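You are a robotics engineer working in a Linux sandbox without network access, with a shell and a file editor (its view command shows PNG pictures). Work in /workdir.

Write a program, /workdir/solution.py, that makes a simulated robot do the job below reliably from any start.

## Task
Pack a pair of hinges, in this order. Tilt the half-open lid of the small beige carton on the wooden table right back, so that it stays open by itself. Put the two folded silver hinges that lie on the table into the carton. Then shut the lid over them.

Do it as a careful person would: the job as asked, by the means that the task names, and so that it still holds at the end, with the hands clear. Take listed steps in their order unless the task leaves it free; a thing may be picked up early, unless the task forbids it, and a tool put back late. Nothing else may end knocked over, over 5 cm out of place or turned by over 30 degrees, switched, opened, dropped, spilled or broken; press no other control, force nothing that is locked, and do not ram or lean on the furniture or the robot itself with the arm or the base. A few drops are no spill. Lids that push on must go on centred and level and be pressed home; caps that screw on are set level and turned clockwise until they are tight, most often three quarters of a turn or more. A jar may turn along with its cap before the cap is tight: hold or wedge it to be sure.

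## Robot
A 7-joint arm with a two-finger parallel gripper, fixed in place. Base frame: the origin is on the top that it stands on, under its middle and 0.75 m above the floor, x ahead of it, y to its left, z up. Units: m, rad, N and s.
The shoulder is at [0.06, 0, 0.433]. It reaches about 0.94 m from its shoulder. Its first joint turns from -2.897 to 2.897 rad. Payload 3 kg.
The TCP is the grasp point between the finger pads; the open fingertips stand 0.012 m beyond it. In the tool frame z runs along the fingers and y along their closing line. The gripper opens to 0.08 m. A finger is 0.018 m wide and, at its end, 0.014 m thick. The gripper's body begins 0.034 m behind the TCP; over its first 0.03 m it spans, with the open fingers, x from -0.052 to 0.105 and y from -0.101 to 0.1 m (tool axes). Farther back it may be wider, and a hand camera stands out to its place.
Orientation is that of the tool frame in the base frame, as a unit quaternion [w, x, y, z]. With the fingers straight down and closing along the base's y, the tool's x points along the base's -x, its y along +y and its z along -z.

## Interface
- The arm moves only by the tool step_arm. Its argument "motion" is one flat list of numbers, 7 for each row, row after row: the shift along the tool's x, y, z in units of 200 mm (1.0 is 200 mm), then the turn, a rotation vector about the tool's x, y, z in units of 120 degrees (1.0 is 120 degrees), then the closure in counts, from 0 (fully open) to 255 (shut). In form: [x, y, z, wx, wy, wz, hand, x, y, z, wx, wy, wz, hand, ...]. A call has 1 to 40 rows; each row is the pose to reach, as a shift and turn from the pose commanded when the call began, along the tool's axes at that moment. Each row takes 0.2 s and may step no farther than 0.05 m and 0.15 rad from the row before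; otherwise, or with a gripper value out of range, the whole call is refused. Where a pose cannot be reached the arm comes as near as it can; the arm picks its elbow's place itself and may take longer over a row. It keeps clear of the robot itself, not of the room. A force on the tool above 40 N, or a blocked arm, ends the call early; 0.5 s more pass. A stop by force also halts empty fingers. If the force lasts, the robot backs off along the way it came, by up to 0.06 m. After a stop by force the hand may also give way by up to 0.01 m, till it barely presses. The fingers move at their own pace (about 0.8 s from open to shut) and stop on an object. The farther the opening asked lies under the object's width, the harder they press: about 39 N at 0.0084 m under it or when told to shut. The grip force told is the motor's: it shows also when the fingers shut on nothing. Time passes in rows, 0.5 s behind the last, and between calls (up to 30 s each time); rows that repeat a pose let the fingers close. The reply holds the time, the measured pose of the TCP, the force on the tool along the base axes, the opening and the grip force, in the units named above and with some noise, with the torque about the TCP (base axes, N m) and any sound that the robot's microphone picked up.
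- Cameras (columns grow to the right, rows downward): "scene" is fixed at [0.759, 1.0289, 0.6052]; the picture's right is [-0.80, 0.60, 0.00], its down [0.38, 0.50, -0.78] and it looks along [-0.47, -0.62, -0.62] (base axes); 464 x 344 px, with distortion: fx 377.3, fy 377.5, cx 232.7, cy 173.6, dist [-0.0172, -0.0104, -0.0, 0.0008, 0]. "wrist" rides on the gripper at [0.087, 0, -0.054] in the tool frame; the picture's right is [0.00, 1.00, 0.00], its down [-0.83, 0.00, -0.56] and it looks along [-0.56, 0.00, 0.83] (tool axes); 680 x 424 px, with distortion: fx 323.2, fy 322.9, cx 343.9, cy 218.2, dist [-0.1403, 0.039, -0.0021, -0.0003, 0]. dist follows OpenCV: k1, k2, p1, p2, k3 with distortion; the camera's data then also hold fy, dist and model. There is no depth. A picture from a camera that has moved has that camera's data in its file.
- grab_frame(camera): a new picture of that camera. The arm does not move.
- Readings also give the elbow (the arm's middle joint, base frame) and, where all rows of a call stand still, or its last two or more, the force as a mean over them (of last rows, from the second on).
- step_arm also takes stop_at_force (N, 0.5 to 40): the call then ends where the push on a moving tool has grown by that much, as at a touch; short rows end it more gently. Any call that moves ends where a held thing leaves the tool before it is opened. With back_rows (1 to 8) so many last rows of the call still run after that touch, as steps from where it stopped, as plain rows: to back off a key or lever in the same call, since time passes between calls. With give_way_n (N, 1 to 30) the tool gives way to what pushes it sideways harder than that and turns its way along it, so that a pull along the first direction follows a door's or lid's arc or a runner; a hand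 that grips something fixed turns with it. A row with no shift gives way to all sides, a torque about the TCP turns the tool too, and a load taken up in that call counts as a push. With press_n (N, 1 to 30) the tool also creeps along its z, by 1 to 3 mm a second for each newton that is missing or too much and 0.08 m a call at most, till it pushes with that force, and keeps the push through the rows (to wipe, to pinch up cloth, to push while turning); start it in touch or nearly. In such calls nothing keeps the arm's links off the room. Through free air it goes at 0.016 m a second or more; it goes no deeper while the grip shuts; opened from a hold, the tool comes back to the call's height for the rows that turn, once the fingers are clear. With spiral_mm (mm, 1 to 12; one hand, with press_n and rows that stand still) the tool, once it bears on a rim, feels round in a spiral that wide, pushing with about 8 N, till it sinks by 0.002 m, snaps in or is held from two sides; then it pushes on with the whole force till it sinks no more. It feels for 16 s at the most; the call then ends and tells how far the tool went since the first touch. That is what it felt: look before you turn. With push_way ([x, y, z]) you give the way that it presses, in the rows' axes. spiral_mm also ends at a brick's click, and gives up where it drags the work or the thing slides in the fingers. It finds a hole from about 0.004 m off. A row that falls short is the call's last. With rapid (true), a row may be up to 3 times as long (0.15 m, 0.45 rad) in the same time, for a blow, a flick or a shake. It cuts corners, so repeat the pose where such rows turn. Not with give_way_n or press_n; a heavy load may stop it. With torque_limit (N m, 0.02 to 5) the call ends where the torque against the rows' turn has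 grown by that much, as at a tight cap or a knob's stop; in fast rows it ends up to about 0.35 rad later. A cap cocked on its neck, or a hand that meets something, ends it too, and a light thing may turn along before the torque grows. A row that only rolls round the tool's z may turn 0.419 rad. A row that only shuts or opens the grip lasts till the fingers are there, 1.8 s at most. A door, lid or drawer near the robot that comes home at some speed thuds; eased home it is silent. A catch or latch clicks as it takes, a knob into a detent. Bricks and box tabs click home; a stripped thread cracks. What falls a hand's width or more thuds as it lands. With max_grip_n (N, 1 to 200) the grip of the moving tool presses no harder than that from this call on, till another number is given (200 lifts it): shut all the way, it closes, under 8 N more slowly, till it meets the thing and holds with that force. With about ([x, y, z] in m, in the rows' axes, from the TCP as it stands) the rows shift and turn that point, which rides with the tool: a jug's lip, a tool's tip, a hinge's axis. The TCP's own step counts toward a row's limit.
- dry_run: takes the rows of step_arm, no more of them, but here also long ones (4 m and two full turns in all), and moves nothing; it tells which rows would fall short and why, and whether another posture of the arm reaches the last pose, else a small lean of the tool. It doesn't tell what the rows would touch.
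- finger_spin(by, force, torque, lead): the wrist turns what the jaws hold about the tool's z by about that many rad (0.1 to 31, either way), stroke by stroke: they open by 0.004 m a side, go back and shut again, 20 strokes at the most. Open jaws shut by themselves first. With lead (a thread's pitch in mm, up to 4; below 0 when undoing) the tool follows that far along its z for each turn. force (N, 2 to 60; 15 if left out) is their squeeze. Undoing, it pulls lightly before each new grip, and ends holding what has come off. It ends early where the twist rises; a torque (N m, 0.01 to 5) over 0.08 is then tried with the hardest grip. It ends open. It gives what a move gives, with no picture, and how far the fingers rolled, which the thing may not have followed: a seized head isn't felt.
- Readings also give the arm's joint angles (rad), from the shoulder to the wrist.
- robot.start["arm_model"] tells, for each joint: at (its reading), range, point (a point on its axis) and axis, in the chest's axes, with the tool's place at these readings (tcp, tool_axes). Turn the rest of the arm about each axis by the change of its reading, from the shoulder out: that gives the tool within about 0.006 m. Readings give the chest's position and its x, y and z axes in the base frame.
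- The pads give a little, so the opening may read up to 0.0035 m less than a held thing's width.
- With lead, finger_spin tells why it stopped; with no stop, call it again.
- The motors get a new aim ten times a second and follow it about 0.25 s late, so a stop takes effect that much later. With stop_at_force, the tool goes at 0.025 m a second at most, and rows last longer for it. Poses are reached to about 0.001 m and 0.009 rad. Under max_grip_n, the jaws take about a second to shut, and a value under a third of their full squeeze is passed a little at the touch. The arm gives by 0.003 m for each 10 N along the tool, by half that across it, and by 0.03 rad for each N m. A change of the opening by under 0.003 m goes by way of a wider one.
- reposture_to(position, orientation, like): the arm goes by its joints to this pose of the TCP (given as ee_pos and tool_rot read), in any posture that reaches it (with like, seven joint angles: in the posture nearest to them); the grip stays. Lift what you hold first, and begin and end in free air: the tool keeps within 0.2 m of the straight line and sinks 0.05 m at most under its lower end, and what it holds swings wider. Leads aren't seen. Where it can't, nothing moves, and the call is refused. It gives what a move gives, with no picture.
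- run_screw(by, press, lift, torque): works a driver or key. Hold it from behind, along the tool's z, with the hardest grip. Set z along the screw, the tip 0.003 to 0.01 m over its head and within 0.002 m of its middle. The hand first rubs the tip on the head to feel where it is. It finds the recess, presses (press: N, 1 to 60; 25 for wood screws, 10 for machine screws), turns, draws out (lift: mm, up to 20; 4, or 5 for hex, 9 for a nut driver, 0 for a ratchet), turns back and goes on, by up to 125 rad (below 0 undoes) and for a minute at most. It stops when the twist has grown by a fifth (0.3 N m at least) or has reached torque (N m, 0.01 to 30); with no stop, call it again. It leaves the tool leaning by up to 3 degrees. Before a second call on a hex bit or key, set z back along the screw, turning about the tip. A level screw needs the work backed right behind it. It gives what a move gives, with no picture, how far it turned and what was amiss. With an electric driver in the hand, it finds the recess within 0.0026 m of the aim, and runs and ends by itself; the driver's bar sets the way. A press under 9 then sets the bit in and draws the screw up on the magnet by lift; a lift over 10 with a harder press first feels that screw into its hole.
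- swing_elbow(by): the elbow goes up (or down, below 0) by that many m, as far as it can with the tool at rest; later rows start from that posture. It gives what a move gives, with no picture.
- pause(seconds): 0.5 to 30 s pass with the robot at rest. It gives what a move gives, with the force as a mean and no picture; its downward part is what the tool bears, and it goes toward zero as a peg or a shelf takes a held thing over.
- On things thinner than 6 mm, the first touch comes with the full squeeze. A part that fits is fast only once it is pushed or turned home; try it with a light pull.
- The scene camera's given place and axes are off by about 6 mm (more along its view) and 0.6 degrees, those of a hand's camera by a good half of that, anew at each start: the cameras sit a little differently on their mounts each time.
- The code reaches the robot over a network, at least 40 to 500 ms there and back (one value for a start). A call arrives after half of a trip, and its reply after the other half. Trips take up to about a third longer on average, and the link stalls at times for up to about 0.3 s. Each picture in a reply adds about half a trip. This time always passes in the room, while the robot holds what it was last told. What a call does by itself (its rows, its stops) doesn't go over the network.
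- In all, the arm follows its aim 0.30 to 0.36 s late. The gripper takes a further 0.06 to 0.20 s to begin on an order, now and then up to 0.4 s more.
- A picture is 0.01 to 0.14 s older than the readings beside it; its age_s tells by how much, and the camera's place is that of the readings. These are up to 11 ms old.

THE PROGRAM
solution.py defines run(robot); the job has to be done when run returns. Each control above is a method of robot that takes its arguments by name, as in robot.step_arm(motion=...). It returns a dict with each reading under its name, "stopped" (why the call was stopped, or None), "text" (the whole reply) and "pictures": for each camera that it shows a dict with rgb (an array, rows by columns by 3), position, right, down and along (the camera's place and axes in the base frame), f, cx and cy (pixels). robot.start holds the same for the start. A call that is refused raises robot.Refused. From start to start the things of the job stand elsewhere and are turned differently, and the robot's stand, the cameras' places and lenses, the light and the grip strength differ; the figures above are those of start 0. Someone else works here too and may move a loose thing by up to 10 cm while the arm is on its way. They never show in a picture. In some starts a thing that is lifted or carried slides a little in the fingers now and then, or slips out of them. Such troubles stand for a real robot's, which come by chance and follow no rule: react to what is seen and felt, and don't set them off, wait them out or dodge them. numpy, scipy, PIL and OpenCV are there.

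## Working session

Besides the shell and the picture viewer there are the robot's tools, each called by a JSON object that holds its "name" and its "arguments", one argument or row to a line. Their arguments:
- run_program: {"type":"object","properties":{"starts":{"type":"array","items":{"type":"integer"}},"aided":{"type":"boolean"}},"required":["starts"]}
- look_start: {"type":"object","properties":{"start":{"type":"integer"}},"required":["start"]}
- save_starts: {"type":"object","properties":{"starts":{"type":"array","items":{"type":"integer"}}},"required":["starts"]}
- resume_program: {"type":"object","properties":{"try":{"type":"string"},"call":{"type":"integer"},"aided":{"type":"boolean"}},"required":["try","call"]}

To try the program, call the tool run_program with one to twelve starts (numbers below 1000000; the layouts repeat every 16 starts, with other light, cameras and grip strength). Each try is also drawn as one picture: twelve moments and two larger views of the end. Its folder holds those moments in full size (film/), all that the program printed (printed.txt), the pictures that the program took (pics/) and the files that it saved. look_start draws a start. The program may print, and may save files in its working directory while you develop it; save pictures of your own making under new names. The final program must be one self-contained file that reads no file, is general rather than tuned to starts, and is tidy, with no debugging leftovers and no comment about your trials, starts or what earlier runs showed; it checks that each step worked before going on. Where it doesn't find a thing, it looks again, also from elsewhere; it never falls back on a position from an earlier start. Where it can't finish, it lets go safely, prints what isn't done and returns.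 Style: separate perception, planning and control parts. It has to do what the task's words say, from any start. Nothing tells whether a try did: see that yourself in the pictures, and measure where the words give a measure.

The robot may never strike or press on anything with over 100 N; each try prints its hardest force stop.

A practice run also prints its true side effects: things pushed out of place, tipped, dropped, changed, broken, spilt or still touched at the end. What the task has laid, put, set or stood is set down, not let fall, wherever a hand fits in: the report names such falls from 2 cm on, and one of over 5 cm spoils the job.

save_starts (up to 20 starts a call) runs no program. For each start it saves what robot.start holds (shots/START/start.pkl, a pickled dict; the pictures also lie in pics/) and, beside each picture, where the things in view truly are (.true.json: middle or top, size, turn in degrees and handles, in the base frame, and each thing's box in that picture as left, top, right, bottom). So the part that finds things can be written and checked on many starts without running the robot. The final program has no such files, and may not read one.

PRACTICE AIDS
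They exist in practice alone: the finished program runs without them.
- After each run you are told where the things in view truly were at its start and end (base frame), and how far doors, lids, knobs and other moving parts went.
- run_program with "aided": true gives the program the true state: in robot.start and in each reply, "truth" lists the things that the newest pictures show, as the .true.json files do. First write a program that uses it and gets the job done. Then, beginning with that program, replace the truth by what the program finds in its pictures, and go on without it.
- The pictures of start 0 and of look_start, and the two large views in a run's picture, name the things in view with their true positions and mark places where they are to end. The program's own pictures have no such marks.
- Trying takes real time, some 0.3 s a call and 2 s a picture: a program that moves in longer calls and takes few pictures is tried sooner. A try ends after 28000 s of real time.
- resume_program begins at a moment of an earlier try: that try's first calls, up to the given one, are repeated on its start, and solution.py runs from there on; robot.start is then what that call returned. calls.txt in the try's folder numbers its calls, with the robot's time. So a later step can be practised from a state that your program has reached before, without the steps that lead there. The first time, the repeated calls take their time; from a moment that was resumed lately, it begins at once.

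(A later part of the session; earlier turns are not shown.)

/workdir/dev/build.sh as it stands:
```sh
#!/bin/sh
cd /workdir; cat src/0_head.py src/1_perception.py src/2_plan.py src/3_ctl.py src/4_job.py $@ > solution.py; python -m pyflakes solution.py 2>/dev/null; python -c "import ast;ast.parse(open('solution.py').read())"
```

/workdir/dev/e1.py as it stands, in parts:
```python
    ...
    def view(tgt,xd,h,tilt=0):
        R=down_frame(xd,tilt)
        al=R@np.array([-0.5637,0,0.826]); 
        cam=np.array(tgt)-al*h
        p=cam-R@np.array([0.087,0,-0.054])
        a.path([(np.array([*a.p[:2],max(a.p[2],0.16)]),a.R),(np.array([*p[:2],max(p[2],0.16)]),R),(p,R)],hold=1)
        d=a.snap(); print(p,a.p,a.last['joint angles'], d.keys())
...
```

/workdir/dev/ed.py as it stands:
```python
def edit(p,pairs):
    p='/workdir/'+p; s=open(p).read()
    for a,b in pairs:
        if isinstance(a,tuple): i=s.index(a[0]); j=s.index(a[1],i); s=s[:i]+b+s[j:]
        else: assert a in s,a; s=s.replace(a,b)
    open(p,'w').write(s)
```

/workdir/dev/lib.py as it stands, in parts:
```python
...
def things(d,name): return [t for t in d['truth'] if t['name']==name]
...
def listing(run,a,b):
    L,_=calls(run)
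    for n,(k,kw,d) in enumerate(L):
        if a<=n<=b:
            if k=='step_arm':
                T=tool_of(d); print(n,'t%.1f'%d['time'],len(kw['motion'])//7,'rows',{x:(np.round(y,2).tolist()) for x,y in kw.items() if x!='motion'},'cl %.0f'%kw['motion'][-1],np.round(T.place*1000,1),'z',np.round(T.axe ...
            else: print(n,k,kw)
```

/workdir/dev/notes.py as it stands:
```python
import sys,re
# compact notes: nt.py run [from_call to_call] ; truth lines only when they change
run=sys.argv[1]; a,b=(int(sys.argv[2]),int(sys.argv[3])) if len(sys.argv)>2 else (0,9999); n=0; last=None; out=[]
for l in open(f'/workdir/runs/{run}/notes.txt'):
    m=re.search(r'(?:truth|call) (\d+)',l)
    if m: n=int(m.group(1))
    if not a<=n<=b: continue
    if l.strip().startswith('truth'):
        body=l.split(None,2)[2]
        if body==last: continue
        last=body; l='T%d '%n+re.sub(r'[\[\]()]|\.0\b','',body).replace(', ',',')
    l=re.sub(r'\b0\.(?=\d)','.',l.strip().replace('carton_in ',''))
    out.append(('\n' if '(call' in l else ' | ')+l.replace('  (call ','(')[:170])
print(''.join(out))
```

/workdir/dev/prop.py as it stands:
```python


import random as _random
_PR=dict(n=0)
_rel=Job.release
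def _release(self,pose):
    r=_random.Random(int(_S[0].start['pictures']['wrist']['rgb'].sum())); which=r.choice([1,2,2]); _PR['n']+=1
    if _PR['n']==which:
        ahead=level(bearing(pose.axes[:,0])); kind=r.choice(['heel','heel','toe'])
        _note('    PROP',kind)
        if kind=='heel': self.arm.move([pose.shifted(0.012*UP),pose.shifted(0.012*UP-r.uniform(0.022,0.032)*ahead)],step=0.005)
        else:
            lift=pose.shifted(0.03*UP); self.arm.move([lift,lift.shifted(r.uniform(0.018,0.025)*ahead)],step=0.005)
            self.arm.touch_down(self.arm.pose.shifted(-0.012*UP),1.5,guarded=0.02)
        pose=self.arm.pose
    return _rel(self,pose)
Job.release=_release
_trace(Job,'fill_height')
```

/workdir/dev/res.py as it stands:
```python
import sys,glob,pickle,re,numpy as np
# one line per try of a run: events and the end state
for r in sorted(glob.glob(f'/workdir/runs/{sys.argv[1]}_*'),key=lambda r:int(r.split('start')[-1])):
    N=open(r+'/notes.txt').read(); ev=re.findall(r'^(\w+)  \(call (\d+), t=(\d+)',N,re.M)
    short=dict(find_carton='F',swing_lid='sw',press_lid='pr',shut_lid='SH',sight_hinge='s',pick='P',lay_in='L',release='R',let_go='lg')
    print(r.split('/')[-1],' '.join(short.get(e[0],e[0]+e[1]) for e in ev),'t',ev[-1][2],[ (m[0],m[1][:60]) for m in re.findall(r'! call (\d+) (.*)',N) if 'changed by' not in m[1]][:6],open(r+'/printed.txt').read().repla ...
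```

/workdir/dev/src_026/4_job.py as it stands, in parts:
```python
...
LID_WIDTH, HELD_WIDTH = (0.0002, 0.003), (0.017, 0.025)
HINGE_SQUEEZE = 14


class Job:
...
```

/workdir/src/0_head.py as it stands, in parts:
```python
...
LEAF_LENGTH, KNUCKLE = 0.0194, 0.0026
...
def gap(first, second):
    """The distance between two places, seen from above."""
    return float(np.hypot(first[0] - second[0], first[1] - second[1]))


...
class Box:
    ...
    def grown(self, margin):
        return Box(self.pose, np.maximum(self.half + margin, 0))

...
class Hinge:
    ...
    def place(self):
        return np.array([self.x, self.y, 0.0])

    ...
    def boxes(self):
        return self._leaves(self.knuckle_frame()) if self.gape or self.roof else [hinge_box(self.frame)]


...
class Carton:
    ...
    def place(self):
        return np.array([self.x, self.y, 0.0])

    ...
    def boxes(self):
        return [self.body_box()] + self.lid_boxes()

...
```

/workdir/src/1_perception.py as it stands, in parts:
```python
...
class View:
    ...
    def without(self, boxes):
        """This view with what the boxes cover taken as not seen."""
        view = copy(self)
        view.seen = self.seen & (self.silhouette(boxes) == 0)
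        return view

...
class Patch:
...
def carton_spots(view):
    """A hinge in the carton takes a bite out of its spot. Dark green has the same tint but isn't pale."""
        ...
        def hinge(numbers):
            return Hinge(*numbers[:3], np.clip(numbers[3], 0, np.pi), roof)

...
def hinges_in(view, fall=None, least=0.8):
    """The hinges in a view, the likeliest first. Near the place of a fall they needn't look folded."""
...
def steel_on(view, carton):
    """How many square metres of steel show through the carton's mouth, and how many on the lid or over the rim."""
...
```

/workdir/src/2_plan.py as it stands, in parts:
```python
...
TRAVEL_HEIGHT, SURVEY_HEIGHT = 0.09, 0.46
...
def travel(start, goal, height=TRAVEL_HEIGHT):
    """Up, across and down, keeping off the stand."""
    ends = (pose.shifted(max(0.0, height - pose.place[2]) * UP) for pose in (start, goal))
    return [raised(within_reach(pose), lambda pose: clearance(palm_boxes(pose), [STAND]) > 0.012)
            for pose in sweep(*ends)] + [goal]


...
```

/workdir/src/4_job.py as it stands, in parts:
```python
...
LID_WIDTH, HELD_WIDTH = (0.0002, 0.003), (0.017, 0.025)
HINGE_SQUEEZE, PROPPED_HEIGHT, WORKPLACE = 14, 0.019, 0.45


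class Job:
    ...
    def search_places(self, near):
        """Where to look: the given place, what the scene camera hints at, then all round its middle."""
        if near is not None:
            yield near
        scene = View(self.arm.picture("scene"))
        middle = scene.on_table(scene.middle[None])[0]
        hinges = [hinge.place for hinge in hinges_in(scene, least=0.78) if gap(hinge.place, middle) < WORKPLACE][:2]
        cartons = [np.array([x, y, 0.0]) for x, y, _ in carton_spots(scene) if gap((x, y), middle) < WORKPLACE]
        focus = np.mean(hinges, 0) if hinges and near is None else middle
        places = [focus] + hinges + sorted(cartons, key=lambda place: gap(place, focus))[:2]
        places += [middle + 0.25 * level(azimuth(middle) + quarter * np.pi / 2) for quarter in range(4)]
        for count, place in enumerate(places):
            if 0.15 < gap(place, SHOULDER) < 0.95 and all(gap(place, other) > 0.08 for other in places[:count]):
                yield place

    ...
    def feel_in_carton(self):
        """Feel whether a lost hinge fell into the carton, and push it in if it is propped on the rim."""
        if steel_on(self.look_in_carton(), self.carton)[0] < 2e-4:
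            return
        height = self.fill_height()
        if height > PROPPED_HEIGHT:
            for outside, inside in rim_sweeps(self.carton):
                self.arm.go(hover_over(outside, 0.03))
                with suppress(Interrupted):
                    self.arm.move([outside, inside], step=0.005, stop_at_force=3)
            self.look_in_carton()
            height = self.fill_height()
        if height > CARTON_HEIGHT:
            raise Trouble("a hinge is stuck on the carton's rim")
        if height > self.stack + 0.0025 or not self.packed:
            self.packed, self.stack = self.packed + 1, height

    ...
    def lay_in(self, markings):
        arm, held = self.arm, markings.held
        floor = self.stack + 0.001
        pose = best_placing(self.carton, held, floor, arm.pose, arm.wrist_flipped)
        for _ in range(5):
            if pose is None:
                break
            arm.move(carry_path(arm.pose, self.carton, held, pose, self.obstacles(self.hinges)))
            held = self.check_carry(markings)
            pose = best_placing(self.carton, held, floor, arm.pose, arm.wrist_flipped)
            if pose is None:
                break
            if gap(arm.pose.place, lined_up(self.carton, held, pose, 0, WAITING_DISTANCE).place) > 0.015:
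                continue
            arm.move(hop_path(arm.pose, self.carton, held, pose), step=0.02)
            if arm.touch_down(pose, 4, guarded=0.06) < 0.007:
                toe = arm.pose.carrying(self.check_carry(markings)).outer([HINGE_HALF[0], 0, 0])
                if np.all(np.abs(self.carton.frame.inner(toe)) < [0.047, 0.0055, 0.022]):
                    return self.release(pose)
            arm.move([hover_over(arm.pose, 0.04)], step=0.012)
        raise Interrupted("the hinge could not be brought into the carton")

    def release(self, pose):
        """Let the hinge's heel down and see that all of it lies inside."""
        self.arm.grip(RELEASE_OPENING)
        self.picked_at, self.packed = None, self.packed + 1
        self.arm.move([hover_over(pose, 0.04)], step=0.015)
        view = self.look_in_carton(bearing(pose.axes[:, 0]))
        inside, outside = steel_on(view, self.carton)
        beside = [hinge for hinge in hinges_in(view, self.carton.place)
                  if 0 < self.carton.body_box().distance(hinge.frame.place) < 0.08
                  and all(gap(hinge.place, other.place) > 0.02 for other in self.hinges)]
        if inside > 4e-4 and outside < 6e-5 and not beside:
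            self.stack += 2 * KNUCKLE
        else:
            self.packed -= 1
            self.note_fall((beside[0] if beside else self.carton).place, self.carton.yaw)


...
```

{"name": "run_program", "arguments": {
  "starts": [1,4,6,8,11,15],
  "aided": true
}}

```text
start 1: the program ran to its end; ended at 423 s after 165 calls; force stops 0; side effects: none; picture: runs/030_start1/film.png
truly, at the start (base frame, m): carton lid middle [0.395, 0.312, 0.045], turned to 65.0 degrees (shut 0.0, open 150.0); butt hinge middle [0.561, 0.489, 0.003], turned 66.0 degrees; hinge carton top [0.389, 0.318, 0.001], turned -135.0 degrees; butt hinge middle [0.27, 0.301, 0.003], turned 125.0 degrees; hinge carton middle [0.389, 0.318, 0.014], turned -135.0 degrees; twin electrodes middle [0.525, -0.03, 0.135], slid to -0.0 (shut 0.0, open 0.031); hinge leaf middle [0.271, 0.299, 0.005], turned to 180.0 degrees (shut 180.0, open 0.0); hinge leaf middle [0.56, 0.487, 0.005], turned to 180.0 degrees (shut 180.0, open 0.0); welding shuttle middle [0.472, -0.033, 0.028], slid to 0.0 (shut 0.0, open 0.105)
truly, at the end (base frame, m): carton lid middle [0.382, 0.326, 0.027], turned to -0.0 degrees (shut 0.0, open 150.0); hinge carton top [0.384, 0.325, 0.001], turned -135.0 degrees; hinge carton middle [0.384, 0.325, 0.014], turned -135.0 degrees; twin electrodes middle [0.525, -0.03, 0.135], slid to -0.0 (shut 0.0, open 0.031); welding shuttle middle [0.472, -0.033, 0.028], slid to 0.0 (shut 0.0, open 0.105)
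truly, parts that move: carton lid turns from 0 (shut) to 150 (open) degrees: 65 at the start, -0 to 150 on the way, -0 at the end; twin electrodes slides from 0 (shut) to 31 (open) mm: -0 at the start, -0 to -0 on the way, -0 at the end; hinge leaf turns from 180 (shut) to 0 (open) degrees: 180 at the start, 180 to 180 on the way, 180 at the end; hinge leaf turns from 180 (shut) to 0 (open) degrees: 180 at the start, 180 to 180 on the way, 180 at the end; welding shuttle slides from 0 (shut) to 105 (open) mm: 0 at the start, 0 to 0 on the way, 0 at the end; hinge leaf turns from 180 (shut) to 0 (open) degrees: 180 at the start, 180 to 180 on the way, 180 at the end; hinge leaf turns from 180 (shut) to 0 (open) degrees: 180 at the start, 180 to 180 on the way, 180 at the end; hinge leaf turns from 180 (shut) to 0 (open) degrees: 176 at the start, 176 to 176 on the way, 176 at the end
Not done: put both hinges in.

start 4: the program ran to its end; ended at 381 s after 163 calls; force stops 2, the hardest at 42 N; side effects: none; picture: runs/030_start4/film.png
truly, at the start (base frame, m): carton lid middle [0.431, 0.347, 0.045], turned to 65.0 degrees (shut 0.0, open 150.0); butt hinge middle [0.506, 0.396, 0.003], turned -115.0 degrees; hinge carton top [0.424, 0.354, 0.001], turned -135.0 degrees; butt hinge middle [0.28, 0.111, 0.003], turned 45.0 degrees; twin electrodes middle [0.561, 0.005, 0.135], slid to -0.0 (shut 0.0, open 0.031); welding shuttle middle [0.507, 0.002, 0.028], slid to 0.0 (shut 0.0, open 0.105); bench welder main switch middle [0.479, -0.149, 0.106], turned to 0.0 degrees (shut 0.0, open 90.0); bench welder heat dial middle [0.43, -0.197, 0.106], turned to 0.0 degrees (shut -50.0, open 50.0); bench welder weld button middle [0.474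, -0.247, 0.211], slid to -0.0 (shut 0.0, open 0.005); hinge leaf middle [0.279, 0.11, 0.005], turned to 180.0 degrees (shut 180.0, open 0.0); steel flap blank middle [0.318, -0.141, 0.001], turned -114.0 degrees; hinge carton middle [0.424, 0.354, 0.014], turned -135.0 degrees; hinge leaf middle [0.507, 0.397, 0.005], turned to 180.0 degrees (shut 180.0, open 0.0)
truly, at the end (base frame, m): carton lid middle [0.413, 0.356, 0.027], turned to -0.0 degrees (shut 0.0, open 150.0); hinge carton top [0.414, 0.355, 0.001], turned -137.0 degrees; hinge carton middle [0.414, 0.355, 0.014], turned -137.0 degrees; twin electrodes middle [0.561, 0.005, 0.135], slid to -0.0 (shut 0.0, open 0.031); welding shuttle middle [0.507, 0.002, 0.028], slid to 0.0 (shut 0.0, open 0.105)
truly, parts that move: carton lid turns from 0 (shut) to 150 (open) degrees: 65 at the start, -0 to 150 on the way, -0 at the end; twin electrodes slides from 0 (shut) to 31 (open) mm: -0 at the start, -0 to -0 on the way, -0 at the end; welding shuttle slides from 0 (shut) to 105 (open) mm: 0 at the start, 0 to 0 on the way, 0 at the end; bench welder main switch turns from 0 (shut) to 90 (open) degrees: 0 at the start, 0 to 0 on the way, 0 at the end; bench welder heat dial turns from -50 (shut) to 50 (open) degrees: 0 at the start, 0 to 0 on the way, 0 at the end; bench welder weld button slides from 0 (shut) to 5 (open) mm: -0 at the start, -0 to -0 on the way, -0 at the end; hinge leaf turns from 180 (shut) to 0 (open) degrees: 180 at the start, 180 to 180 on the way, 180 at the end; hinge leaf turns from 180 (shut) to 0 (open) degrees: 180 at the start, 180 to 180 on the way, 180 at the end
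Trying again: stopped in row 4: the held thing left the tool; the commanded pose is now the measured one
Trying again: stopped in row 7: the force on the tool passed its limit at 40 N (the readings are from after the stop); the commanded pose is now the measured one
Trying again: stopped in row 4: the force on the tool passed its limit at 42 N (the readings are from after the stop); the commanded pose is now the measured one
Not done: put both hinges in.

start 6: the program ran to its end; ended at 369 s after 147 calls; force stops 0; side effects: none; picture: runs/030_start6/film.png
truly, at the start (base frame, m): carton lid middle [0.395, 0.312, 0.045], turned to 65.0 degrees (shut 0.0, open 150.0); butt hinge middle [0.542, 0.662, 0.003], turned 131.0 degrees; hinge carton top [0.389, 0.318, 0.001], turned -135.0 degrees; butt hinge middle [0.336, 0.259, 0.003], turned 52.0 degrees; hinge leaf middle [0.335, 0.258, 0.005], turned to 180.0 degrees (shut 180.0, open 0.0); hinge carton middle [0.389, 0.318, 0.014], turned -135.0 degrees
truly, at the end (base frame, m): carton lid middle [0.383, 0.323, 0.027], turned to -0.0 degrees (shut 0.0, open 150.0); hinge carton top [0.385, 0.322, 0.001], turned -135.0 degrees; hinge carton middle [0.385, 0.322, 0.014], turned -135.0 degrees; twin electrodes middle [0.525, -0.03, 0.135], slid to -0.0 (shut 0.0, open 0.031); welding shuttle middle [0.472, -0.033, 0.028], slid to 0.0 (shut 0.0, open 0.105)
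truly, parts that move: carton lid turns from 0 (shut) to 150 (open) degrees: 65 at the start, -0 to 150 on the way, -0 at the end; hinge leaf turns from 180 (shut) to 0 (open) degrees: 180 at the start, 177 to 180 on the way, 177 at the end; hinge leaf turns from 180 (shut) to 0 (open) degrees: 180 at the start, 180 to 180 on the way, 180 at the end; hinge leaf turns from 180 (shut) to 0 (open) degrees: 180 at the start, 180 to 180 on the way, 180 at the end; twin electrodes slides from 0 (shut) to 31 (open) mm: -0 at the start, -0 to -0 on the way, -0 at the end; welding shuttle slides from 0 (shut) to 105 (open) mm: 0 at the start, 0 to 0 on the way, 0 at the end; hinge leaf turns from 180 (shut) to 0 (open) degrees: 170.7 at the start, 170.7 to 170.7 on the way, 170.7 at the end; hinge leaf turns from 180 (shut) to 0 (open) degrees: 170.7 at the start, 170.7 to 170.7 on the way, 170.7 at the end
Both hinges are in the carton and its lid is shut.

start 8: the program ran to its end; ended at 353 s after 155 calls; force stops 0; side effects: none; picture: runs/030_start8/film.png
truly, at the start (base frame, m): carton lid middle [0.466, 0.383, 0.045], turned to 65.0 degrees (shut 0.0, open 150.0); butt hinge middle [0.588, 0.647, 0.003], turned 132.0 degrees; hinge carton top [0.46, 0.389, 0.001], turned -135.0 degrees; butt hinge middle [0.293, 0.221, 0.003], turned 99.0 degrees; hinge leaf middle [0.293, 0.219, 0.005], turned to 180.0 degrees (shut 180.0, open 0.0); hinge carton middle [0.46, 0.389, 0.014], turned -135.0 degrees
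truly, at the end (base frame, m): carton lid middle [0.446, 0.408, 0.035], turned to 25.9 degrees (shut 0.0, open 150.0); butt hinge middle [0.429, 0.393, 0.021], turned 133.0 degrees; hinge carton top [0.446, 0.407, 0.001], turned -132.0 degrees; hinge leaf middle [0.431, 0.392, 0.023], turned to 180.0 degrees (shut 180.0, open 0.0); hinge carton middle [0.446, 0.407, 0.014], turned -132.0 degrees; twin electrodes middle [0.596, 0.04, 0.135], slid to -0.0 (shut 0.0, open 0.031); welding shuttle middle [0.543, 0.037, 0.028], slid to 0.0 (shut 0.0, open 0.105)
truly, parts that move: carton lid turns from 0 (shut) to 150 (open) degrees: 65 at the start, 21.4 to 150 on the way, 25.9 at the end; hinge leaf turns from 180 (shut) to 0 (open) degrees: 180 at the start, 179.9 to 180 on the way, 180 at the end; hinge leaf turns from 180 (shut) to 0 (open) degrees: 180 at the start, 180 to 180 on the way, 180 at the end; hinge leaf turns from 180 (shut) to 0 (open) degrees: 180 at the start, 180 to 180 on the way, 180 at the end; twin electrodes slides from 0 (shut) to 31 (open) mm: -0 at the start, -0 to -0 on the way, -0 at the end; welding shuttle slides from 0 (shut) to 105 (open) mm: 0 at the start, 0 to 0 on the way, 0 at the end; hinge leaf turns from 180 (shut) to 0 (open) degrees: 177 at the start, 177 to 177 on the way, 177 at the end; hinge leaf turns from 180 (shut) to 0 (open) degrees: 176.9 at the start, 176.9 to 176.9 on the way, 176.9 at the end
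Trying again: the hinge left the fingers
Trying again: stopped in row 28: the force on the tool changed by as much as was asked; the commanded pose now lies on the row's line, as far along as the tool got
Trying again: stopped in row 9: the force on the tool changed by as much as was asked; the commanded pose now lies on the row's line, as far along as the tool got
Trying again: stopped in row 8: the force on the tool changed by as much as was asked; the commanded pose now lies on the row's line, as far along as the tool got
Trying again: stopped in row 8: the force on the tool changed by as much as was asked; the commanded pose now lies on the row's line, as far along as the tool got
Trying again: stopped in row 8: the force on the tool changed by as much as was asked; the commanded pose now lies on the row's line, as far along as the tool got
Stopped: the lid is not shut.
Not done: shut the lid.

start 11: the program ran to its end; ended at 416 s after 188 calls; force stops 0; side effects: none; picture: runs/030_start11/film.png
truly, at the start (base frame, m): carton lid middle [0.431, 0.347, 0.045], turned to 65.0 degrees (shut 0.0, open 150.0); butt hinge middle [0.657, 0.472, 0.003], turned -47.0 degrees; hinge carton top [0.424, 0.354, 0.001], turned -135.0 degrees; butt hinge middle [0.371, 0.418, 0.003], turned 177.0 degrees; hinge carton middle [0.424, 0.354, 0.014], turned -135.0 degrees; hinge leaf middle [0.373, 0.417, 0.005], turned to 180.0 degrees (shut 180.0, open 0.0); twin electrodes middle [0.561, 0.005, 0.135], slid to -0.0 (shut 0.0, open 0.031); hinge leaf middle [0.656, 0.473, 0.005], turned to 180.0 degrees (shut 180.0, open 0.0); welding shuttle middle [0.507, 0.002, 0.028], slid to 0.0 (shut 0.0, open 0.105)
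truly, at the end (base frame, m): carton lid middle [0.417, 0.358, 0.027], turned to -0.0 degrees (shut 0.0, open 150.0); hinge carton top [0.418, 0.356, 0.001], turned -135.0 degrees; hinge carton middle [0.418, 0.356, 0.014], turned -135.0 degrees; twin electrodes middle [0.561, 0.005, 0.135], slid to -0.0 (shut 0.0, open 0.031); welding shuttle middle [0.507, 0.002, 0.028], slid to 0.0 (shut 0.0, open 0.105)
truly, parts that move: carton lid turns from 0 (shut) to 150 (open) degrees: 65 at the start, -0 to 150 on the way, -0 at the end; hinge leaf turns from 180 (shut) to 0 (open) degrees: 180 at the start, 180 to 180 on the way, 180 at the end; twin electrodes slides from 0 (shut) to 31 (open) mm: -0 at the start, -0 to -0 on the way, -0 at the end; hinge leaf turns from 180 (shut) to 0 (open) degrees: 180 at the start, 180 to 180 on the way, 180 at the end; welding shuttle slides from 0 (shut) to 105 (open) mm: 0 at the start, 0 to 0 on the way, 0 at the end; hinge leaf turns from 180 (shut) to 0 (open) degrees: 180 at the start, 180 to 180 on the way, 180 at the end; hinge leaf turns from 180 (shut) to 0 (open) degrees: 179.9 at the start, 179.9 to 179.9 on the way, 179.9 at the end; hinge leaf turns from 180 (shut) to 0 (open) degrees: 179.9 at the start, 179.9 to 179.9 on the way, 179.9 at the end
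Not done: put both hinges in.

start 15: the program ran to its end; ended at 876 s after 396 calls; force stops 0; side effects: none; picture: runs/030_start15/film.png
truly, at the start (base frame, m): carton lid middle [0.55, -0.059, 0.045], turned to 65.0 degrees (shut 0.0, open 150.0); butt hinge middle [0.809, 0.026, 0.003], turned 161.0 degrees; hinge carton top [0.55, -0.05, 0.001], turned 180.0 degrees; butt hinge middle [0.272, -0.017, 0.003], turned 76.0 degrees; hinge carton middle [0.55, -0.05, 0.014], turned 180.0 degrees; hinge leaf middle [0.272, -0.019, 0.005], turned to 180.0 degrees (shut 180.0, open 0.0); hinge leaf middle [0.81, 0.025, 0.005], turned to 180.0 degrees (shut 180.0, open 0.0)
truly, at the end (base frame, m): carton lid middle [0.542, -0.033, 0.027], turned to -0.0 degrees (shut 0.0, open 150.0); hinge carton top [0.542, -0.035, 0.001], turned -180.0 degrees; hinge carton middle [0.542, -0.035, 0.014], turned -180.0 degrees; twin electrodes middle [0.4, -0.393, 0.135], slid to -0.0 (shut 0.0, open 0.031); welding shuttle middle [0.36, -0.357, 0.028], slid to 0.0 (shut 0.0, open 0.105)
truly, parts that move: carton lid turns from 0 (shut) to 150 (open) degrees: 65 at the start, -0 to 150 on the way, -0 at the end; hinge leaf turns from 180 (shut) to 0 (open) degrees: 180 at the start, 180 to 180 on the way, 180 at the end; hinge leaf turns from 180 (shut) to 0 (open) degrees: 180 at the start, 179.8 to 180 on the way, 179.8 at the end; twin electrodes slides from 0 (shut) to 31 (open) mm: -0 at the start, -0 to -0 on the way, -0 at the end; welding shuttle slides from 0 (shut) to 105 (open) mm: 0 at the start, 0 to 0 on the way, 0 at the end; hinge leaf turns from 180 (shut) to 0 (open) degrees: 180 at the start, 180 to 180 on the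 way, 180 at the end; bench welder main switch turns from 0 (shut) to 90 (open) degrees: 0 at the start, 0 to 0 on the way, 0 at the end; bench welder heat dial turns from -50 (shut) to 50 (open) degrees: 0 at the start, 0 to 0 on the way, 0 at the end
Trying again: the hinge could not be brought into the carton
Trying again: the hinge could not be brought into the carton
Trying again: the hinge could not be brought into the carton
Trying again: the hinge could not be brought into the carton
Both hinges are in the carton and its lid is shut.
```

```bash
cd /workdir && python dev/res.py 030 | cut -c1-330; for r in 1 11; do echo == $r; python dev/notes.py 030_start$r | sed -n '/PROP/,$p' | cut -c1-420 | head -7; done
```

```text
030_start1 F sw pr s P L R s feel_in_carton61 s P L R s feel_in_carton96 find_hinges117 SH SH lg t 418 [('120', 'reposture_to [-1.566, 0.024, 2.876, 2.07, -0.654, 1.567, -0.'), ('124', 'reposture_to [0.606, -0.267, 0.014, 2.314, -0.29, 1.068, -1.')] Not done: put both hinges in. 
030_start4 F sw pr s P L R s feel_in_carton59 s P L lg s feel_in_carton94 find_hinges114 SH lg SH lg SH SH lg t 377 [('90', 'stopped in row 4: the held thing left the tool; the commande'), ('117', 'reposture_to [1.473, 0.086, -0.206, 1.946, -0.656, 1.541, -0'), ('145', 'stopped in row 7: the force on the tool passed its limit at
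030_start6 F sw pr s P L R s feel_in_carton59 s drag74 s P L R s feel_in_carton111 SH SH lg t 362 [] OK 
030_start8 F sw pr s P L lg s feel_in_carton61 s P L R s feel_in_carton94 SH lg SH lg SH lg SH lg SH lg lg t 350 [('55', 'stopped in row 5: the held thing left the tool; the commande')] Trying again: the hinge left the fingers Trying again: stopped in row 28: the force on the tool changed by as much as was asked; the commanded p
030_start11 F sw pr s P L R s feel_in_carton65 s P L R s feel_in_carton117 find_hinges137 SH SH lg t 409 [('140', 'reposture_to [1.438, 0.103, -0.171, 1.923, -0.654, 1.548, -0'), ('175', 'reposture_to [0.559, 0.318, 0.147, 2.424, -0.12, 0.408, -0.9')] Not done: put both hinges in. 
030_start15 F sw pr s P L R s feel_in_carton67 s P L lg find_hinges124 s P L R s P L lg find_hinges229 s P L lg find_hinges290 s P L lg find_hinges349 s P L R SH SH lg t 872 [] Trying again: the hinge could not be brought into the carton Trying again: the hinge could not be brought into the carton Trying again: the hinge could n
== 1
lay_in(49, t=127) | T51 .386,.322,44 150 .347,.366,.012,44,11,.27,.301,.003,35,0 176 | follow [P(.0283,-.0008,.0172 p11) .883] | C(.3853,.3214,43.5,lid 150.0) | touch_down .000481 | T54 .386,.322,44 150 .38,.319,.025,44,32,.27,.301,.003,35,0 176 | follow [P(.0287,-.0005,.0169 p9) .576] | C(.3855,.3208,43.9,lid 150.0) | PROP heel
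release(55, t=146) | T59 .386,.322,44 150 .404,.341,.02,43,26,.27,.301,.003,35,0 | C(.3859,.3206,44.4,lid 150.0) | steel_on [.00123 .000188]
sight_hinge(59, t=152) | C(.3862,.3203,44.9,lid 150.0)
feel_in_carton(61, t=156) | C(.3862,.3208,44.4,lid 150.0) | steel_on [.00123 .00019] | ! call 67 stopped in row 13: the force on the tool changed by as much as was ask [.0, -1.4, 3.5] | touch_down .0131 | fill_height .0156
sight_hinge(68, t=173) | T70 .387,.323,44 150 .404,.341,.02,43,26,.27,.301,.003,35,0 | None | inspect H(.2700,.2994,35.2)
pick(76, t=191) | touch_down -3.87e-05 | skim_table True | T84 .387,.323,44 150 .404,.341,.02,43,26,.271,.299,.003,35,0
lay_in(84, t=209) | T87 .387,.323,44 150 .404,.341,.02,43,26,.347,.36,.017,44,5 | follow [P(.0287,-.0001,.0145 p6) .831] | C(.3859,.3222,43.7,lid 150.0) | touch_down -.000716 | T90 .387,.323,44 150 .404,.341,.02,43,26,.385,.322,.031,44,15 | follow [P(.0290,.0001,.0141 p6) .735] | C(.3861,.3215,44.3,lid 150.0)
== 11
lay_in(52, t=112) | T54 .42,.356,45 150 .381,.398,.018,46,5,.371,.418,.003,87,0 | follow [P(.0290,.0003,.0131 p5) .953] | C(.4210,.3564,45.1,lid 150.0) | touch_down .00145 | T57 .42,.356,45 150 .423,.359,.028,45,34,.371,.418,.003,87,0 | follow [P(.0297,.0007,.0126 p4) .576] | C(.4221,.3561,45.4,lid 150.0) | PROP heel
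release(58, t=127) | T62 .42,.356,44 150 .406,.339,.019,43,24,.371,.418,.003,87,0 | C(.4214,.3556,44.4,lid 150.0) | steel_on [.00139 .000198]
sight_hinge(62, t=133) | C(.4210,.3551,44.5,lid 150.0)
feel_in_carton(65, t=141) | C(.4206,.3553,44.5,lid 150.0) | steel_on [.00124 .00028] | ! call 72 stopped in row 12: the force on the tool changed by as much as was ask [.4, .7, 2.4] | touch_down .0141 | fill_height .0166
sight_hinge(73, t=157) | T75 .419,.355,44 150 .405,.34,.019,44,24,.371,.418,.003,87,0 | C(.4200,.3551,44.4,lid 150.0) | inspect H(.3728,.4181,86.9)
pick(81, t=171) | touch_down -.000239 | skim_table True | T90 .419,.355,44 150 .405,.34,.019,44,24,.374,.417,.003,87,0
lay_in(90, t=185) | T92 .419,.355,44 150 .405,.34,.019,44,24,.378,.396,.017,45,5 | follow [P(.0289,-.0003,.0116 p3) .783] | C(.4190,.3554,43.8,lid 150.0) | touch_down .000487 | T95 .419,.355,45 150 .404,.339,.02,44,20,.416,.352,.036,44,6 | follow [P(.0269,-.0007,.0075 p-8) .761] | C(.4213,.3529,40.8,lid 150.0) | T98 .419,.355,45 150 .404,.34,.019,44,24,.383,.401,.022,43,8 | follow [P(.0271,-.0005,.0061 p-8) .761] | C
```

```bash
cd /workdir && for r in 4 8; do echo == $r; python dev/notes.py 030_start$r | sed -n '/lay_in/,$p' | cut -c1-600 | head -16; done
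```

```text
== 4
lay_in(46, t=114) | T48 .42,.357,45 150 .382,.396,.026,45,20,.28,.111,.003,135,0 | follow [P(.0267,-.0001,.0238 p20) .919] | C(.4219,.3572,44.6,lid 150.0) | touch_down 3.19e-05 | T51 .42,.357,45 150 .418,.352,.023,45,28,.28,.111,.003,135,0 | follow [P(.0260,.0004,.0238 p20) .878] | C(.4217,.3572,45.4,lid 150.0) | PROP toe | touch_down .0006
release(53, t=134) | T57 .42,.357,45 150 .403,.338,.02,45,26,.28,.111,.003,135,0 | C(.4206,.3562,45.4,lid 150.0) | steel_on [.00115 .000358]
sight_hinge(57, t=139) | C(.4209,.3556,45.3,lid 150.0)
feel_in_carton(59, t=142) | C(.4205,.3562,45.4,lid 150.0) | steel_on [.00114 .000356] | ! call 66 stopped in row 13: the force on the tool changed by as much as was ask [.5, .4, 2.1] | touch_down .0129 | fill_height .0154
sight_hinge(67, t=159) | T69 .418,.356,45 150 .403,.339,.019,45,25,.28,.111,.003,135,0 | C(.4198,.3552,46.2,lid 150.0)
pick(69, t=162) | touch_down -3.87e-05 | skim_table True | T77 .418,.356,45 150 .403,.339,.019,45,25,.28,.111,.003,134,0
lay_in(77, t=178) | T79 .418,.356,45 150 .403,.339,.019,45,25,.379,.394,.016,46,5 | follow [P(.0266,-.0015,.0139 p5) .797] | C(.4192,.3559,44.7,lid 150.0) | touch_down .000101 | T82 .416,.354,44 150 .4,.337,.019,44,24,.416,.354,.035,44,6 175.9 | follow [P(.0261,-.0010,.0092 p-6) .799] | C(.4169,.3532,44.7,lid 150.0) | T85 .416,.353,44 150 .4,.337,.019,44,24,.374,.394,.021,44,6 172.9 | follow [P(.0255,-.0011,.0099 p-5) .826] | C(.4166,.3534,44.0,lid 150.0) | touch_down -5.85e-05 | T88 .413,.351,43 150 .397,.335,.019,43,24,.411,.351,.035,43,6 167.1 | follow [P(.0264,-.0007,.0018 p-19) .681] | C(
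let_go(90, t=211)
sight_hinge(92, t=215) | T94 .416,.353,43 150 .399,.336,.019,43,25,.423,.358,.019,31,154 159.2 | C(.4177,.3521,43.2,lid 150.0)
feel_in_carton(94, t=218) | C(.4173,.3526,43.1,lid 150.0) | steel_on [.00172 .000355] | ! call 100 stopped in row 11: the force on the tool changed by as much as was ask [-.4, .3, 2.7] | touch_down .0069 | fill_height .0233 | T109 .416,.353,43 150 .412,.345,.004,43,0,.425,.356,.009,43,180 | C(.4174,.3528,43.1,lid 150.0) | touch_down .0001 | fill_height .0165
find_hinges(114, t=268) | ! call 117 reposture_to [1.473, .086, -.206, 1.946, -.656, 1.541, -.915] [] | C(.4182,.3498,44.7,lid 150.0) | hinges_on_table [H(.4193,.3561,44.2)] | T122 .416,.353,43 150 .425,.356,.009,43,180 | None | hinges_on_table [] | T126 .416,.353,43 150 .412,.345,.004,43,0,.425,.356,.009,43,180 | T128 .416,.353,43 150 .425,.356,.009,43,180 | C(.4186,.3507,43.9,lid 150.0) | hinges_on_table [H(.4180,.3567,43.8)] | C(.4177,.3504,42.9,lid 150.0) | hinges_on_table [H(.4136,.3608,40.4)] | T134 .416,.353,43 150 .412,.345,.004,43,0,.425,.356,.009,43,180 | T136 .416,.353,43 150 .425,.
shut_lid(144, t=335) | ! call 145 stopped in row 7: the force on the tool passed its limit at 40 N (the  [-7.9, -1.1, 3.6]
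let_go(145, t=340)
shut_lid(146, t=341) | ! call 147 stopped in row 4: the force on the tool passed its limit at 42 N (the  [.1, 1.4, -.3]
let_go(147, t=342)
shut_lid(148, t=344) | T152 .416,.353,43 150 .412,.345,.004,43,0,.425,.356,.009,43,180 | C(.4175,.3527,43.3,lid 151.5) | T154 .416,.353,43 150 .425,.356,.009,43,180 | C(.4178,.3528,43.1,lid 150.0) | ! call 157 stopped in row 3: the force on the tool changed by as much as was aske [-.5, .3, .0] | touch_down .00245
== 8
lay_in(51, t=125) | T53 .452,.395,45 150 .588,.647,.003,42,0,.41,.436,.015,45,8 177 | follow [P(.0271,.0008,.0153 p8) .931] | C(.4527,.3958,45.4,lid 150.0) | ! call 55 stopped in row 5: the held thing left the tool; the commanded pose is  [-.4, 1.4, -.5] | touch_down .00544 | T56 .452,.395,45 150 .588,.647,.003,42,0,.447,.395,.004,48,0 138.3
let_go(56, t=136)
sight_hinge(58, t=140) | C(.4529,.3945,45.2,lid 150.0)
feel_in_carton(61, t=147) | C(.4530,.3951,44.9,lid 150.0) | steel_on [.00134 0] | touch_down .00342 | fill_height .00592
sight_hinge(67, t=163) | T69 .451,.397,46 150 .588,.647,.003,42,0,.446,.397,.004,49,0 | C(.4524,.3974,46.0,lid 150.0)
pick(69, t=167) | touch_down .000746 | skim_table True
lay_in(81, t=189) | T83 .451,.397,46 150 .409,.437,.027,45,20,.446,.397,.004,49,0 | follow [P(.0257,.0007,.0227 p21) .935] | C(.4517,.3972,46.5,lid 150.0) | touch_down .00146 | T86 .451,.397,46 150 .452,.4,.026,46,22,.446,.397,.004,49,0 | follow [P(.0253,.0008,.0223 p20) .937] | C(.4519,.3968,46.4,lid 150.0) | PROP heel
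release(87, t=206) | T91 .451,.397,46 150 .431,.377,.023,46,22,.446,.397,.004,49,0 | C(.4523,.3968,46.0,lid 150.0) | steel_on [.00178 .000194]
sight_hinge(91, t=211) | C(.4518,.3964,46.2,lid 150.0)
feel_in_carton(94, t=220) | C(.4516,.3965,46.0,lid 150.0) | steel_on [.0017 .000392] | ! call 101 stopped in row 13: the force on the tool changed by as much as was ask [.3, .2, 2.1] | touch_down .0114 | fill_height .0183
shut_lid(102, t=237) | T104 .45,.397,46 150 .431,.377,.022,46,21,.445,.397,.004,49,0 | C(.4510,.3961,46.3,lid 151.1) | C(.4510,.3966,46.1,lid 150.0) | ! call 112 stopped in row 28: the force on the tool changed by as much as was ask [.5, -1.1, 3.0]
let_go(112, t=262)
shut_lid(113, t=264) | T115 .448,.401,47 30.9 .429,.384,.022,45,20,.443,.401,.004,50,0 | C(.4491,.4013,47.0,lid 30.9) | C(.4490,.4012,47.2,lid 30.9) | ! call 121 stopped in row 9: the force on the tool changed by as much as was aske [1.3, -.8, 3.9]
let_go(121, t=283)
shut_lid(122, t=284) | T124 .448,.403,47 26.1 .429,.388,.022,44,20,.443,.403,.004,50,0 | C(.4487,.4028,47.2,lid 27.9) | C(.4485,.4024,46.9,lid 27.9) | ! call 132 stopped in row 8: the force on the tool changed by as much as was aske [-.1, -.2, 3.9]
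let_go(132, t=306)
```

```bash
cd /workdir && for r in 15 6; do echo == $r; python dev/notes.py 030_start$r | sed -n '/lay_in/,$p' | cut -c1-900 | head -13; done
```

```text
== 15
lay_in(55, t=125) | T57 .55,-.039,-2 150 .809,.026,.003,71,0,.554,.019,.018,178,5 | follow [P(.0281,.0005,.0128 p6) .835] | C(.5496,-.0385,357.3,lid 150.0) | touch_down -.000571 | T60 .55,-.039,-2 150 .809,.026,.003,71,0,.545,-.038,.027,177,29 | follow [P(.0293,.0013,.0123 p4) .485] | C(.5495,-.0386,357.7,lid 150.0) | PROP heel
release(61, t=142) | T65 .551,-.039,-2 150 .809,.026,.003,71,0,.572,-.039,.019,177,24 | C(.5500,-.0390,358.2,lid 150.0) | steel_on [.00129 .000194]
sight_hinge(65, t=148) | C(.5496,-.0394,358.3,lid 150.0)
feel_in_carton(67, t=151) | C(.5498,-.0388,358.1,lid 150.0) | steel_on [.00131 .000197] | ! call 73 stopped in row 12: the force on the tool changed by as much as was ask [-.1, .1, .8] | touch_down .0153 | fill_height .0178
sight_hinge(74, t=166) | C(.5533,-.0394,357.3,lid 150.0)
pick(76, t=169) | touch_down .000461 | skim_table True | T89 .551,-.039,-2 150 .808,.026,.003,71,0,.572,-.039,.019,177,24
lay_in(89, t=192) | T91 .551,-.039,-2 150 .56,.019,.016,177,5,.572,-.039,.019,177,24 | follow [P(.0263,.0011,.0135 p5) .794] | C(.5505,-.0387,357.1,lid 150.0) | touch_down .00101 | T94 .551,-.039,-2 150 .55,-.04,.032,177,16,.572,-.039,.019,177,24 | follow [P(.0266,.0012,.0137 p4) .749] | C(.5504,-.0389,357.8,lid 150.0) | T97 .543,-.039,0 150 .551,.018,.016,177,6,.63,-.036,.003,51,0 176.2 | follow [P(.0263,.0015,.0137 p5) .798] | C(.5422,-.0379,359.5,lid 150.0) | touch_down -.000539 | T100 .543,-.039,0 150 .541,-.04,.031,179,16,.63,-.036,.003,51,0 175.9 | follow [P(.0266,.0016,.0132 p3) .761] | C(.5422,-.0383,.2,lid 150.0) | T103 .543,-.039,0 150 .544,.019,.017,179,7,.63,-.036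,.003,51,0 175.3 | follow [P(.0258,.0013,.0137 p5) .809] | C(.5420,-.0380,359.7,lid 150.0) | touch_down .00079 | T106 .543,-.039,0 150 .542,-.039,.031,179,16,.63,-.036,.003,51,0 174.7 | follow [P(.0268,.0011,.0137 p3
let_go(119, t=264) | ! call 122 stopped in row 13: the force on the tool changed by as much as was ask [.1, .0, 1.4] | touch_down .00186
find_hinges(124, t=278) | T126 .543,-.039,0 150 .806,.023,.003,71,0,.63,-.036,.003,51,0 | C(.5417,-.0401,.7,lid 150.0) | hinges_on_table [H(.8077,.0238,71.2) H(.6316,-.0355,51.3)]
sight_hinge(128, t=286) | T131 .543,-.039,0 150 .806,.023,.003,71,0,.63,-.036,.003,51,0 175.4 | C(.5453,-.0388,.4,lid 150.0)
pick(131, t=296) | touch_down .000161 | skim_table True | T141 .543,-.039,0 150 .806,.023,.003,72,0,.63,-.036,.003,51,0 175.4
lay_in(141, t=314) | T143 .543,-.039,0 150 .546,.018,.021,1,5,.63,-.036,.003,51,0 175.5 | follow [P(.0267,.0013,.0139 p4) .796] | C(.5420,-.0378,359.5,lid 150.0) | touch_down .000739 | T146 .543,-.039,0 150 .54,-.04,.033,0,17,.63,-.036,.003,51,0 176 | follow [P(.0271,.0011,.0132 p4) .774] | C(.5421,-.0384,.2,lid 150.0) | T149 .543,-.039,0 150 .543,.017,.017,0,5,.63,-.036,.003,51,0 176.3 | follow [P(.0270,.0013,.0138 p4) .804] | C(.5421,-.0381,359.6,lid 150.0) | touch_down 4.96e-05 | T152 .543,-.039,0 150 .542,-.038,.033,0,17,.63,-.036,.003,51,0 176.7 | follow [P(.0271,.0012,.0133 p4) .78] | C(.5424,-.0384,.2,lid 150.0) | T155 .543,-.039,0 150 .542,.018,.019,0,5,.63,-.036,.003,51,0 177 | follow [P(.0265,.0014,.0140 p5) .804] | C(.5422,-.0379,359.6,lid 150.0) | touch_down .00135 | T158 .543,-.039,0 150 .541,-.039,.034,0,16,.63,-.036,.003,51,0 177.4 | follow [P(.0275,.0012,.0137 p4) .761] |
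release(170, t=385) | T174 .543,-.039,0 150 .543,-.039,.004,0,0,.63,-.036,.003,51,0 | C(.5421,-.0387,.3,lid 150.0) | steel_on [.00133 .000203]
== 6
lay_in(47, t=123) | T49 .386,.321,45 150 .343,.362,.024,46,16,.336,.259,.003,142,0 170.7 | follow [P(.0267,-.0006,.0206 p16) .943] | C(.3854,.3221,45.9,lid 150.0) | touch_down -.00016 | T52 .386,.321,45 150 .39,.326,.024,43,30,.336,.259,.003,142,0 170.7 | follow [P(.0264,-.0007,.0206 p15) .701] | C(.3863,.3217,45.9,lid 150.0)
release(52, t=136) | T56 .386,.321,45 150 .388,.324,.004,47,0,.336,.259,.003,142,0 | C(.3856,.3212,45.5,lid 150.0) | steel_on [.00131 .000184]
sight_hinge(56, t=144) | C(.3851,.3208,45.7,lid 150.0)
feel_in_carton(59, t=153) | C(.3853,.3212,45.1,lid 150.0) | steel_on [.00131 0] | ! call 65 stopped in row 15: the force on the tool changed by as much as was ask [-.2, -.1, .8] | touch_down .00412 | fill_height .00662
sight_hinge(66, t=170) | C(.3854,.3208,45.4,lid 150.0) | inspect H(.3347,.2598,141.5)
drag(74, t=185) | ! call 79 stopped in row 5: the force on the tool changed by as much as was aske [.0, .4, -.2] | touch_down .0012
sight_hinge(81, t=210) | T83 .386,.321,45 150 .388,.324,.004,47,0,.323,.281,.003,142,0 | C(.3851,.3206,45.6,lid 150.0) | inspect H(.3220,.2818,141.5)
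pick(89, t=228) | touch_down -8.05e-05 | skim_table True
lay_in(98, t=243) | T100 .386,.321,45 150 .388,.324,.004,47,0,.344,.361,.02,46,10 | follow [P(.0283,.0014,.0180 p9) .791] | C(.3850,.3220,44.5,lid 150.0) | touch_down -.000649 | T103 .386,.321,45 150 .388,.324,.004,47,0,.383,.318,.027,45,24 | follow [P(.0285,.0018,.0170 p8) .815] | C(.3852,.3214,45.0,lid 150.0) | PROP toe | touch_down -.0008
release(105, t=263) | T109 .386,.321,45 150 .388,.324,.004,47,0,.372,.307,.021,46,19 | C(.3853,.3212,45.3,lid 150.0) | steel_on [.00172 .00027]
sight_hinge(109, t=270) | C(.3852,.3209,45.6,lid 150.0)
feel_in_carton(111, t=273) | C(.3853,.3212,45.3,lid 150.0) | steel_on [.00172 .000261] | ! call 118 stopped in row 11: the force on the tool changed by as much as was ask [1.1, 1.6, 3.3] | touch_down .0128 | fill_height .0204 | T127 .385,.321,45 150 .387,.324,.004,47,0,.381,.313,.009,46,0 | C(.3849,.3213,45.2,lid 150.0) | ! call 130 stopped in row 13: the force on the tool changed by as much as was ask [.5, .2, 2.9] | touch_down .004 | fill_height .0116
shut_lid(131, t=327) | T133 .385,.321,45 150 .387,.324,.004,47,0,.381,.314,.009,46,0 | C(.3850,.3212,45.3,lid 151.0) | C(.3853,.3210,45.4,lid 150.0) | ! call 141 stopped in row 3: the force on the tool changed by as much as was aske [-.4, -.6, .5] | touch_down .00255
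```

```bash
cd /workdir && cat > dev/t40.py <<'E'
exec(open('/workdir/dev/lib.py').read())
listing('030_start4',141,149)
E
python dev/t40.py | cut -c1-170; cat > dev/e11.py <<'E'
exec(open('dev/ed.py').read())
edit('src/2_plan.py',[('''    """Up, across and down, keeping off the stand."""
''','''    """Up, across and down, keeping off the stand. From a survey the way may lead over tall things."""
    height = max(height, start.place[2] if start.place[2] > SURVEY_HEIGHT - 0.05 else 0.0)
''')])
edit('src/4_job.py',[('HINGE_SQUEEZE, PROPPED_HEIGHT, WORKPLACE = 14, 0.019, 0.45\n','HINGE_SQUEEZE = 14\nWORKPLACE_RADIUS = 0.45\n'),
('''        hinges = [hinge.place for hinge in hinges_in(scene, least=0.78) if gap(hinge.place, middle) < WORKPLACE][:2]
        cartons = [np.array([x, y, 0.0]) for x, y, _ in carton_spots(scene) if gap((x, y), middle) < WORKPLACE]
''','''        hints = [hinge.place for hinge in hinges_in(scene, least=0.78)], [[x, y, 0.0] for x, y, _ in carton_spots(scene)]
        hinges, cartons = ([np.array(place) for place in kind if gap(place, middle) < WORKPLACE_RADIUS] for kind in hints)
        hinges = hinges[:2]
'''),
('if height > PROPPED_HEIGHT:','if height > self.stack + 2 * KNUCKLE + 0.004:'),
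('floor = self.stack + 0.001\n','floor = min(self.stack, 0.012) + 0.001\n'),
('''        inside, outside = steel_on(view, self.carton)
''','''        others = [box.grown(0.004) for hinge in self.hinges for box in hinge.boxes()]
        inside, outside = steel_on(view.without(others), self.carton)
''')])
edit('src/4_job.py',[(('''        hints = [hinge.place''','''        focus = '''),'''        hinges = [hinge.place for hinge in hinges_in(scene, least=0.78)]
        hinges = [place for place in hinges if gap(place, middle) < WORKPLACE_RADIUS][:2]
        cartons = [np.array([x, y, 0.0]) for x, y, _ in carton_spots(scene) if gap((x, y), middle) < WORKPLACE_RADIUS]
''')])
E
python dev/e11.py; awk 'length>120{print FILENAME": "FNR": "$0}' src/*.py; dev/build.sh dev/spy.py dev/prop.py
```

```text
141 t331.7 11 rows {} cl 255 [655.5  96.8 461.6] z [-0.04 -0.7  -0.71] F [0.1, 1.2, -0.3] w 0.0001 30.3 
142 grab_frame {'camera': 'wrist'}
143 t334.9 10 rows {} cl 255 [ 642.3 -144.8  459.6] z [-0.01 -0.26 -0.97] F [0.4, -0.1, -0.5] w 0.0001 29.8 
144 grab_frame {'camera': 'wrist'}
145 t339.6 19 rows {} cl 255 [595.1 -55.5 397.2] z [-0.01 -0.22 -0.98] F [-7.9, -1.1, 3.6] w 0.0001 0.1 stopped in row 7: the force on the tool 
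146 t341.0 3 rows {'max_grip_n': 200} cl 255 [596.3 -56.6 417. ] z [-0.   -0.22 -0.98] F [0.3, 0.3, 1.0] w 0.0001 0.1 
147 t342.4 16 rows {} cl 255 [588.3 -36.  406. ] z [ 0.01 -0.21 -0.98] F [0.1, 1.4, -0.3] w 0.0001 0.0 stopped in row 4: the force on the tool 
148 t343.9 3 rows {'max_grip_n': 200} cl 255 [588.6 -38.  425.7] z [ 0.01 -0.21 -0.98] F [0.3, -0.1, 0.0] w 0.0001 0.1 
149 t347.9 16 rows {} cl 255 [426.5 322.4 140.3] z [ 0.   -0.01 -1.  ] F [-0.4, 0.1, 0.4] w 0.0001 0.1 
```

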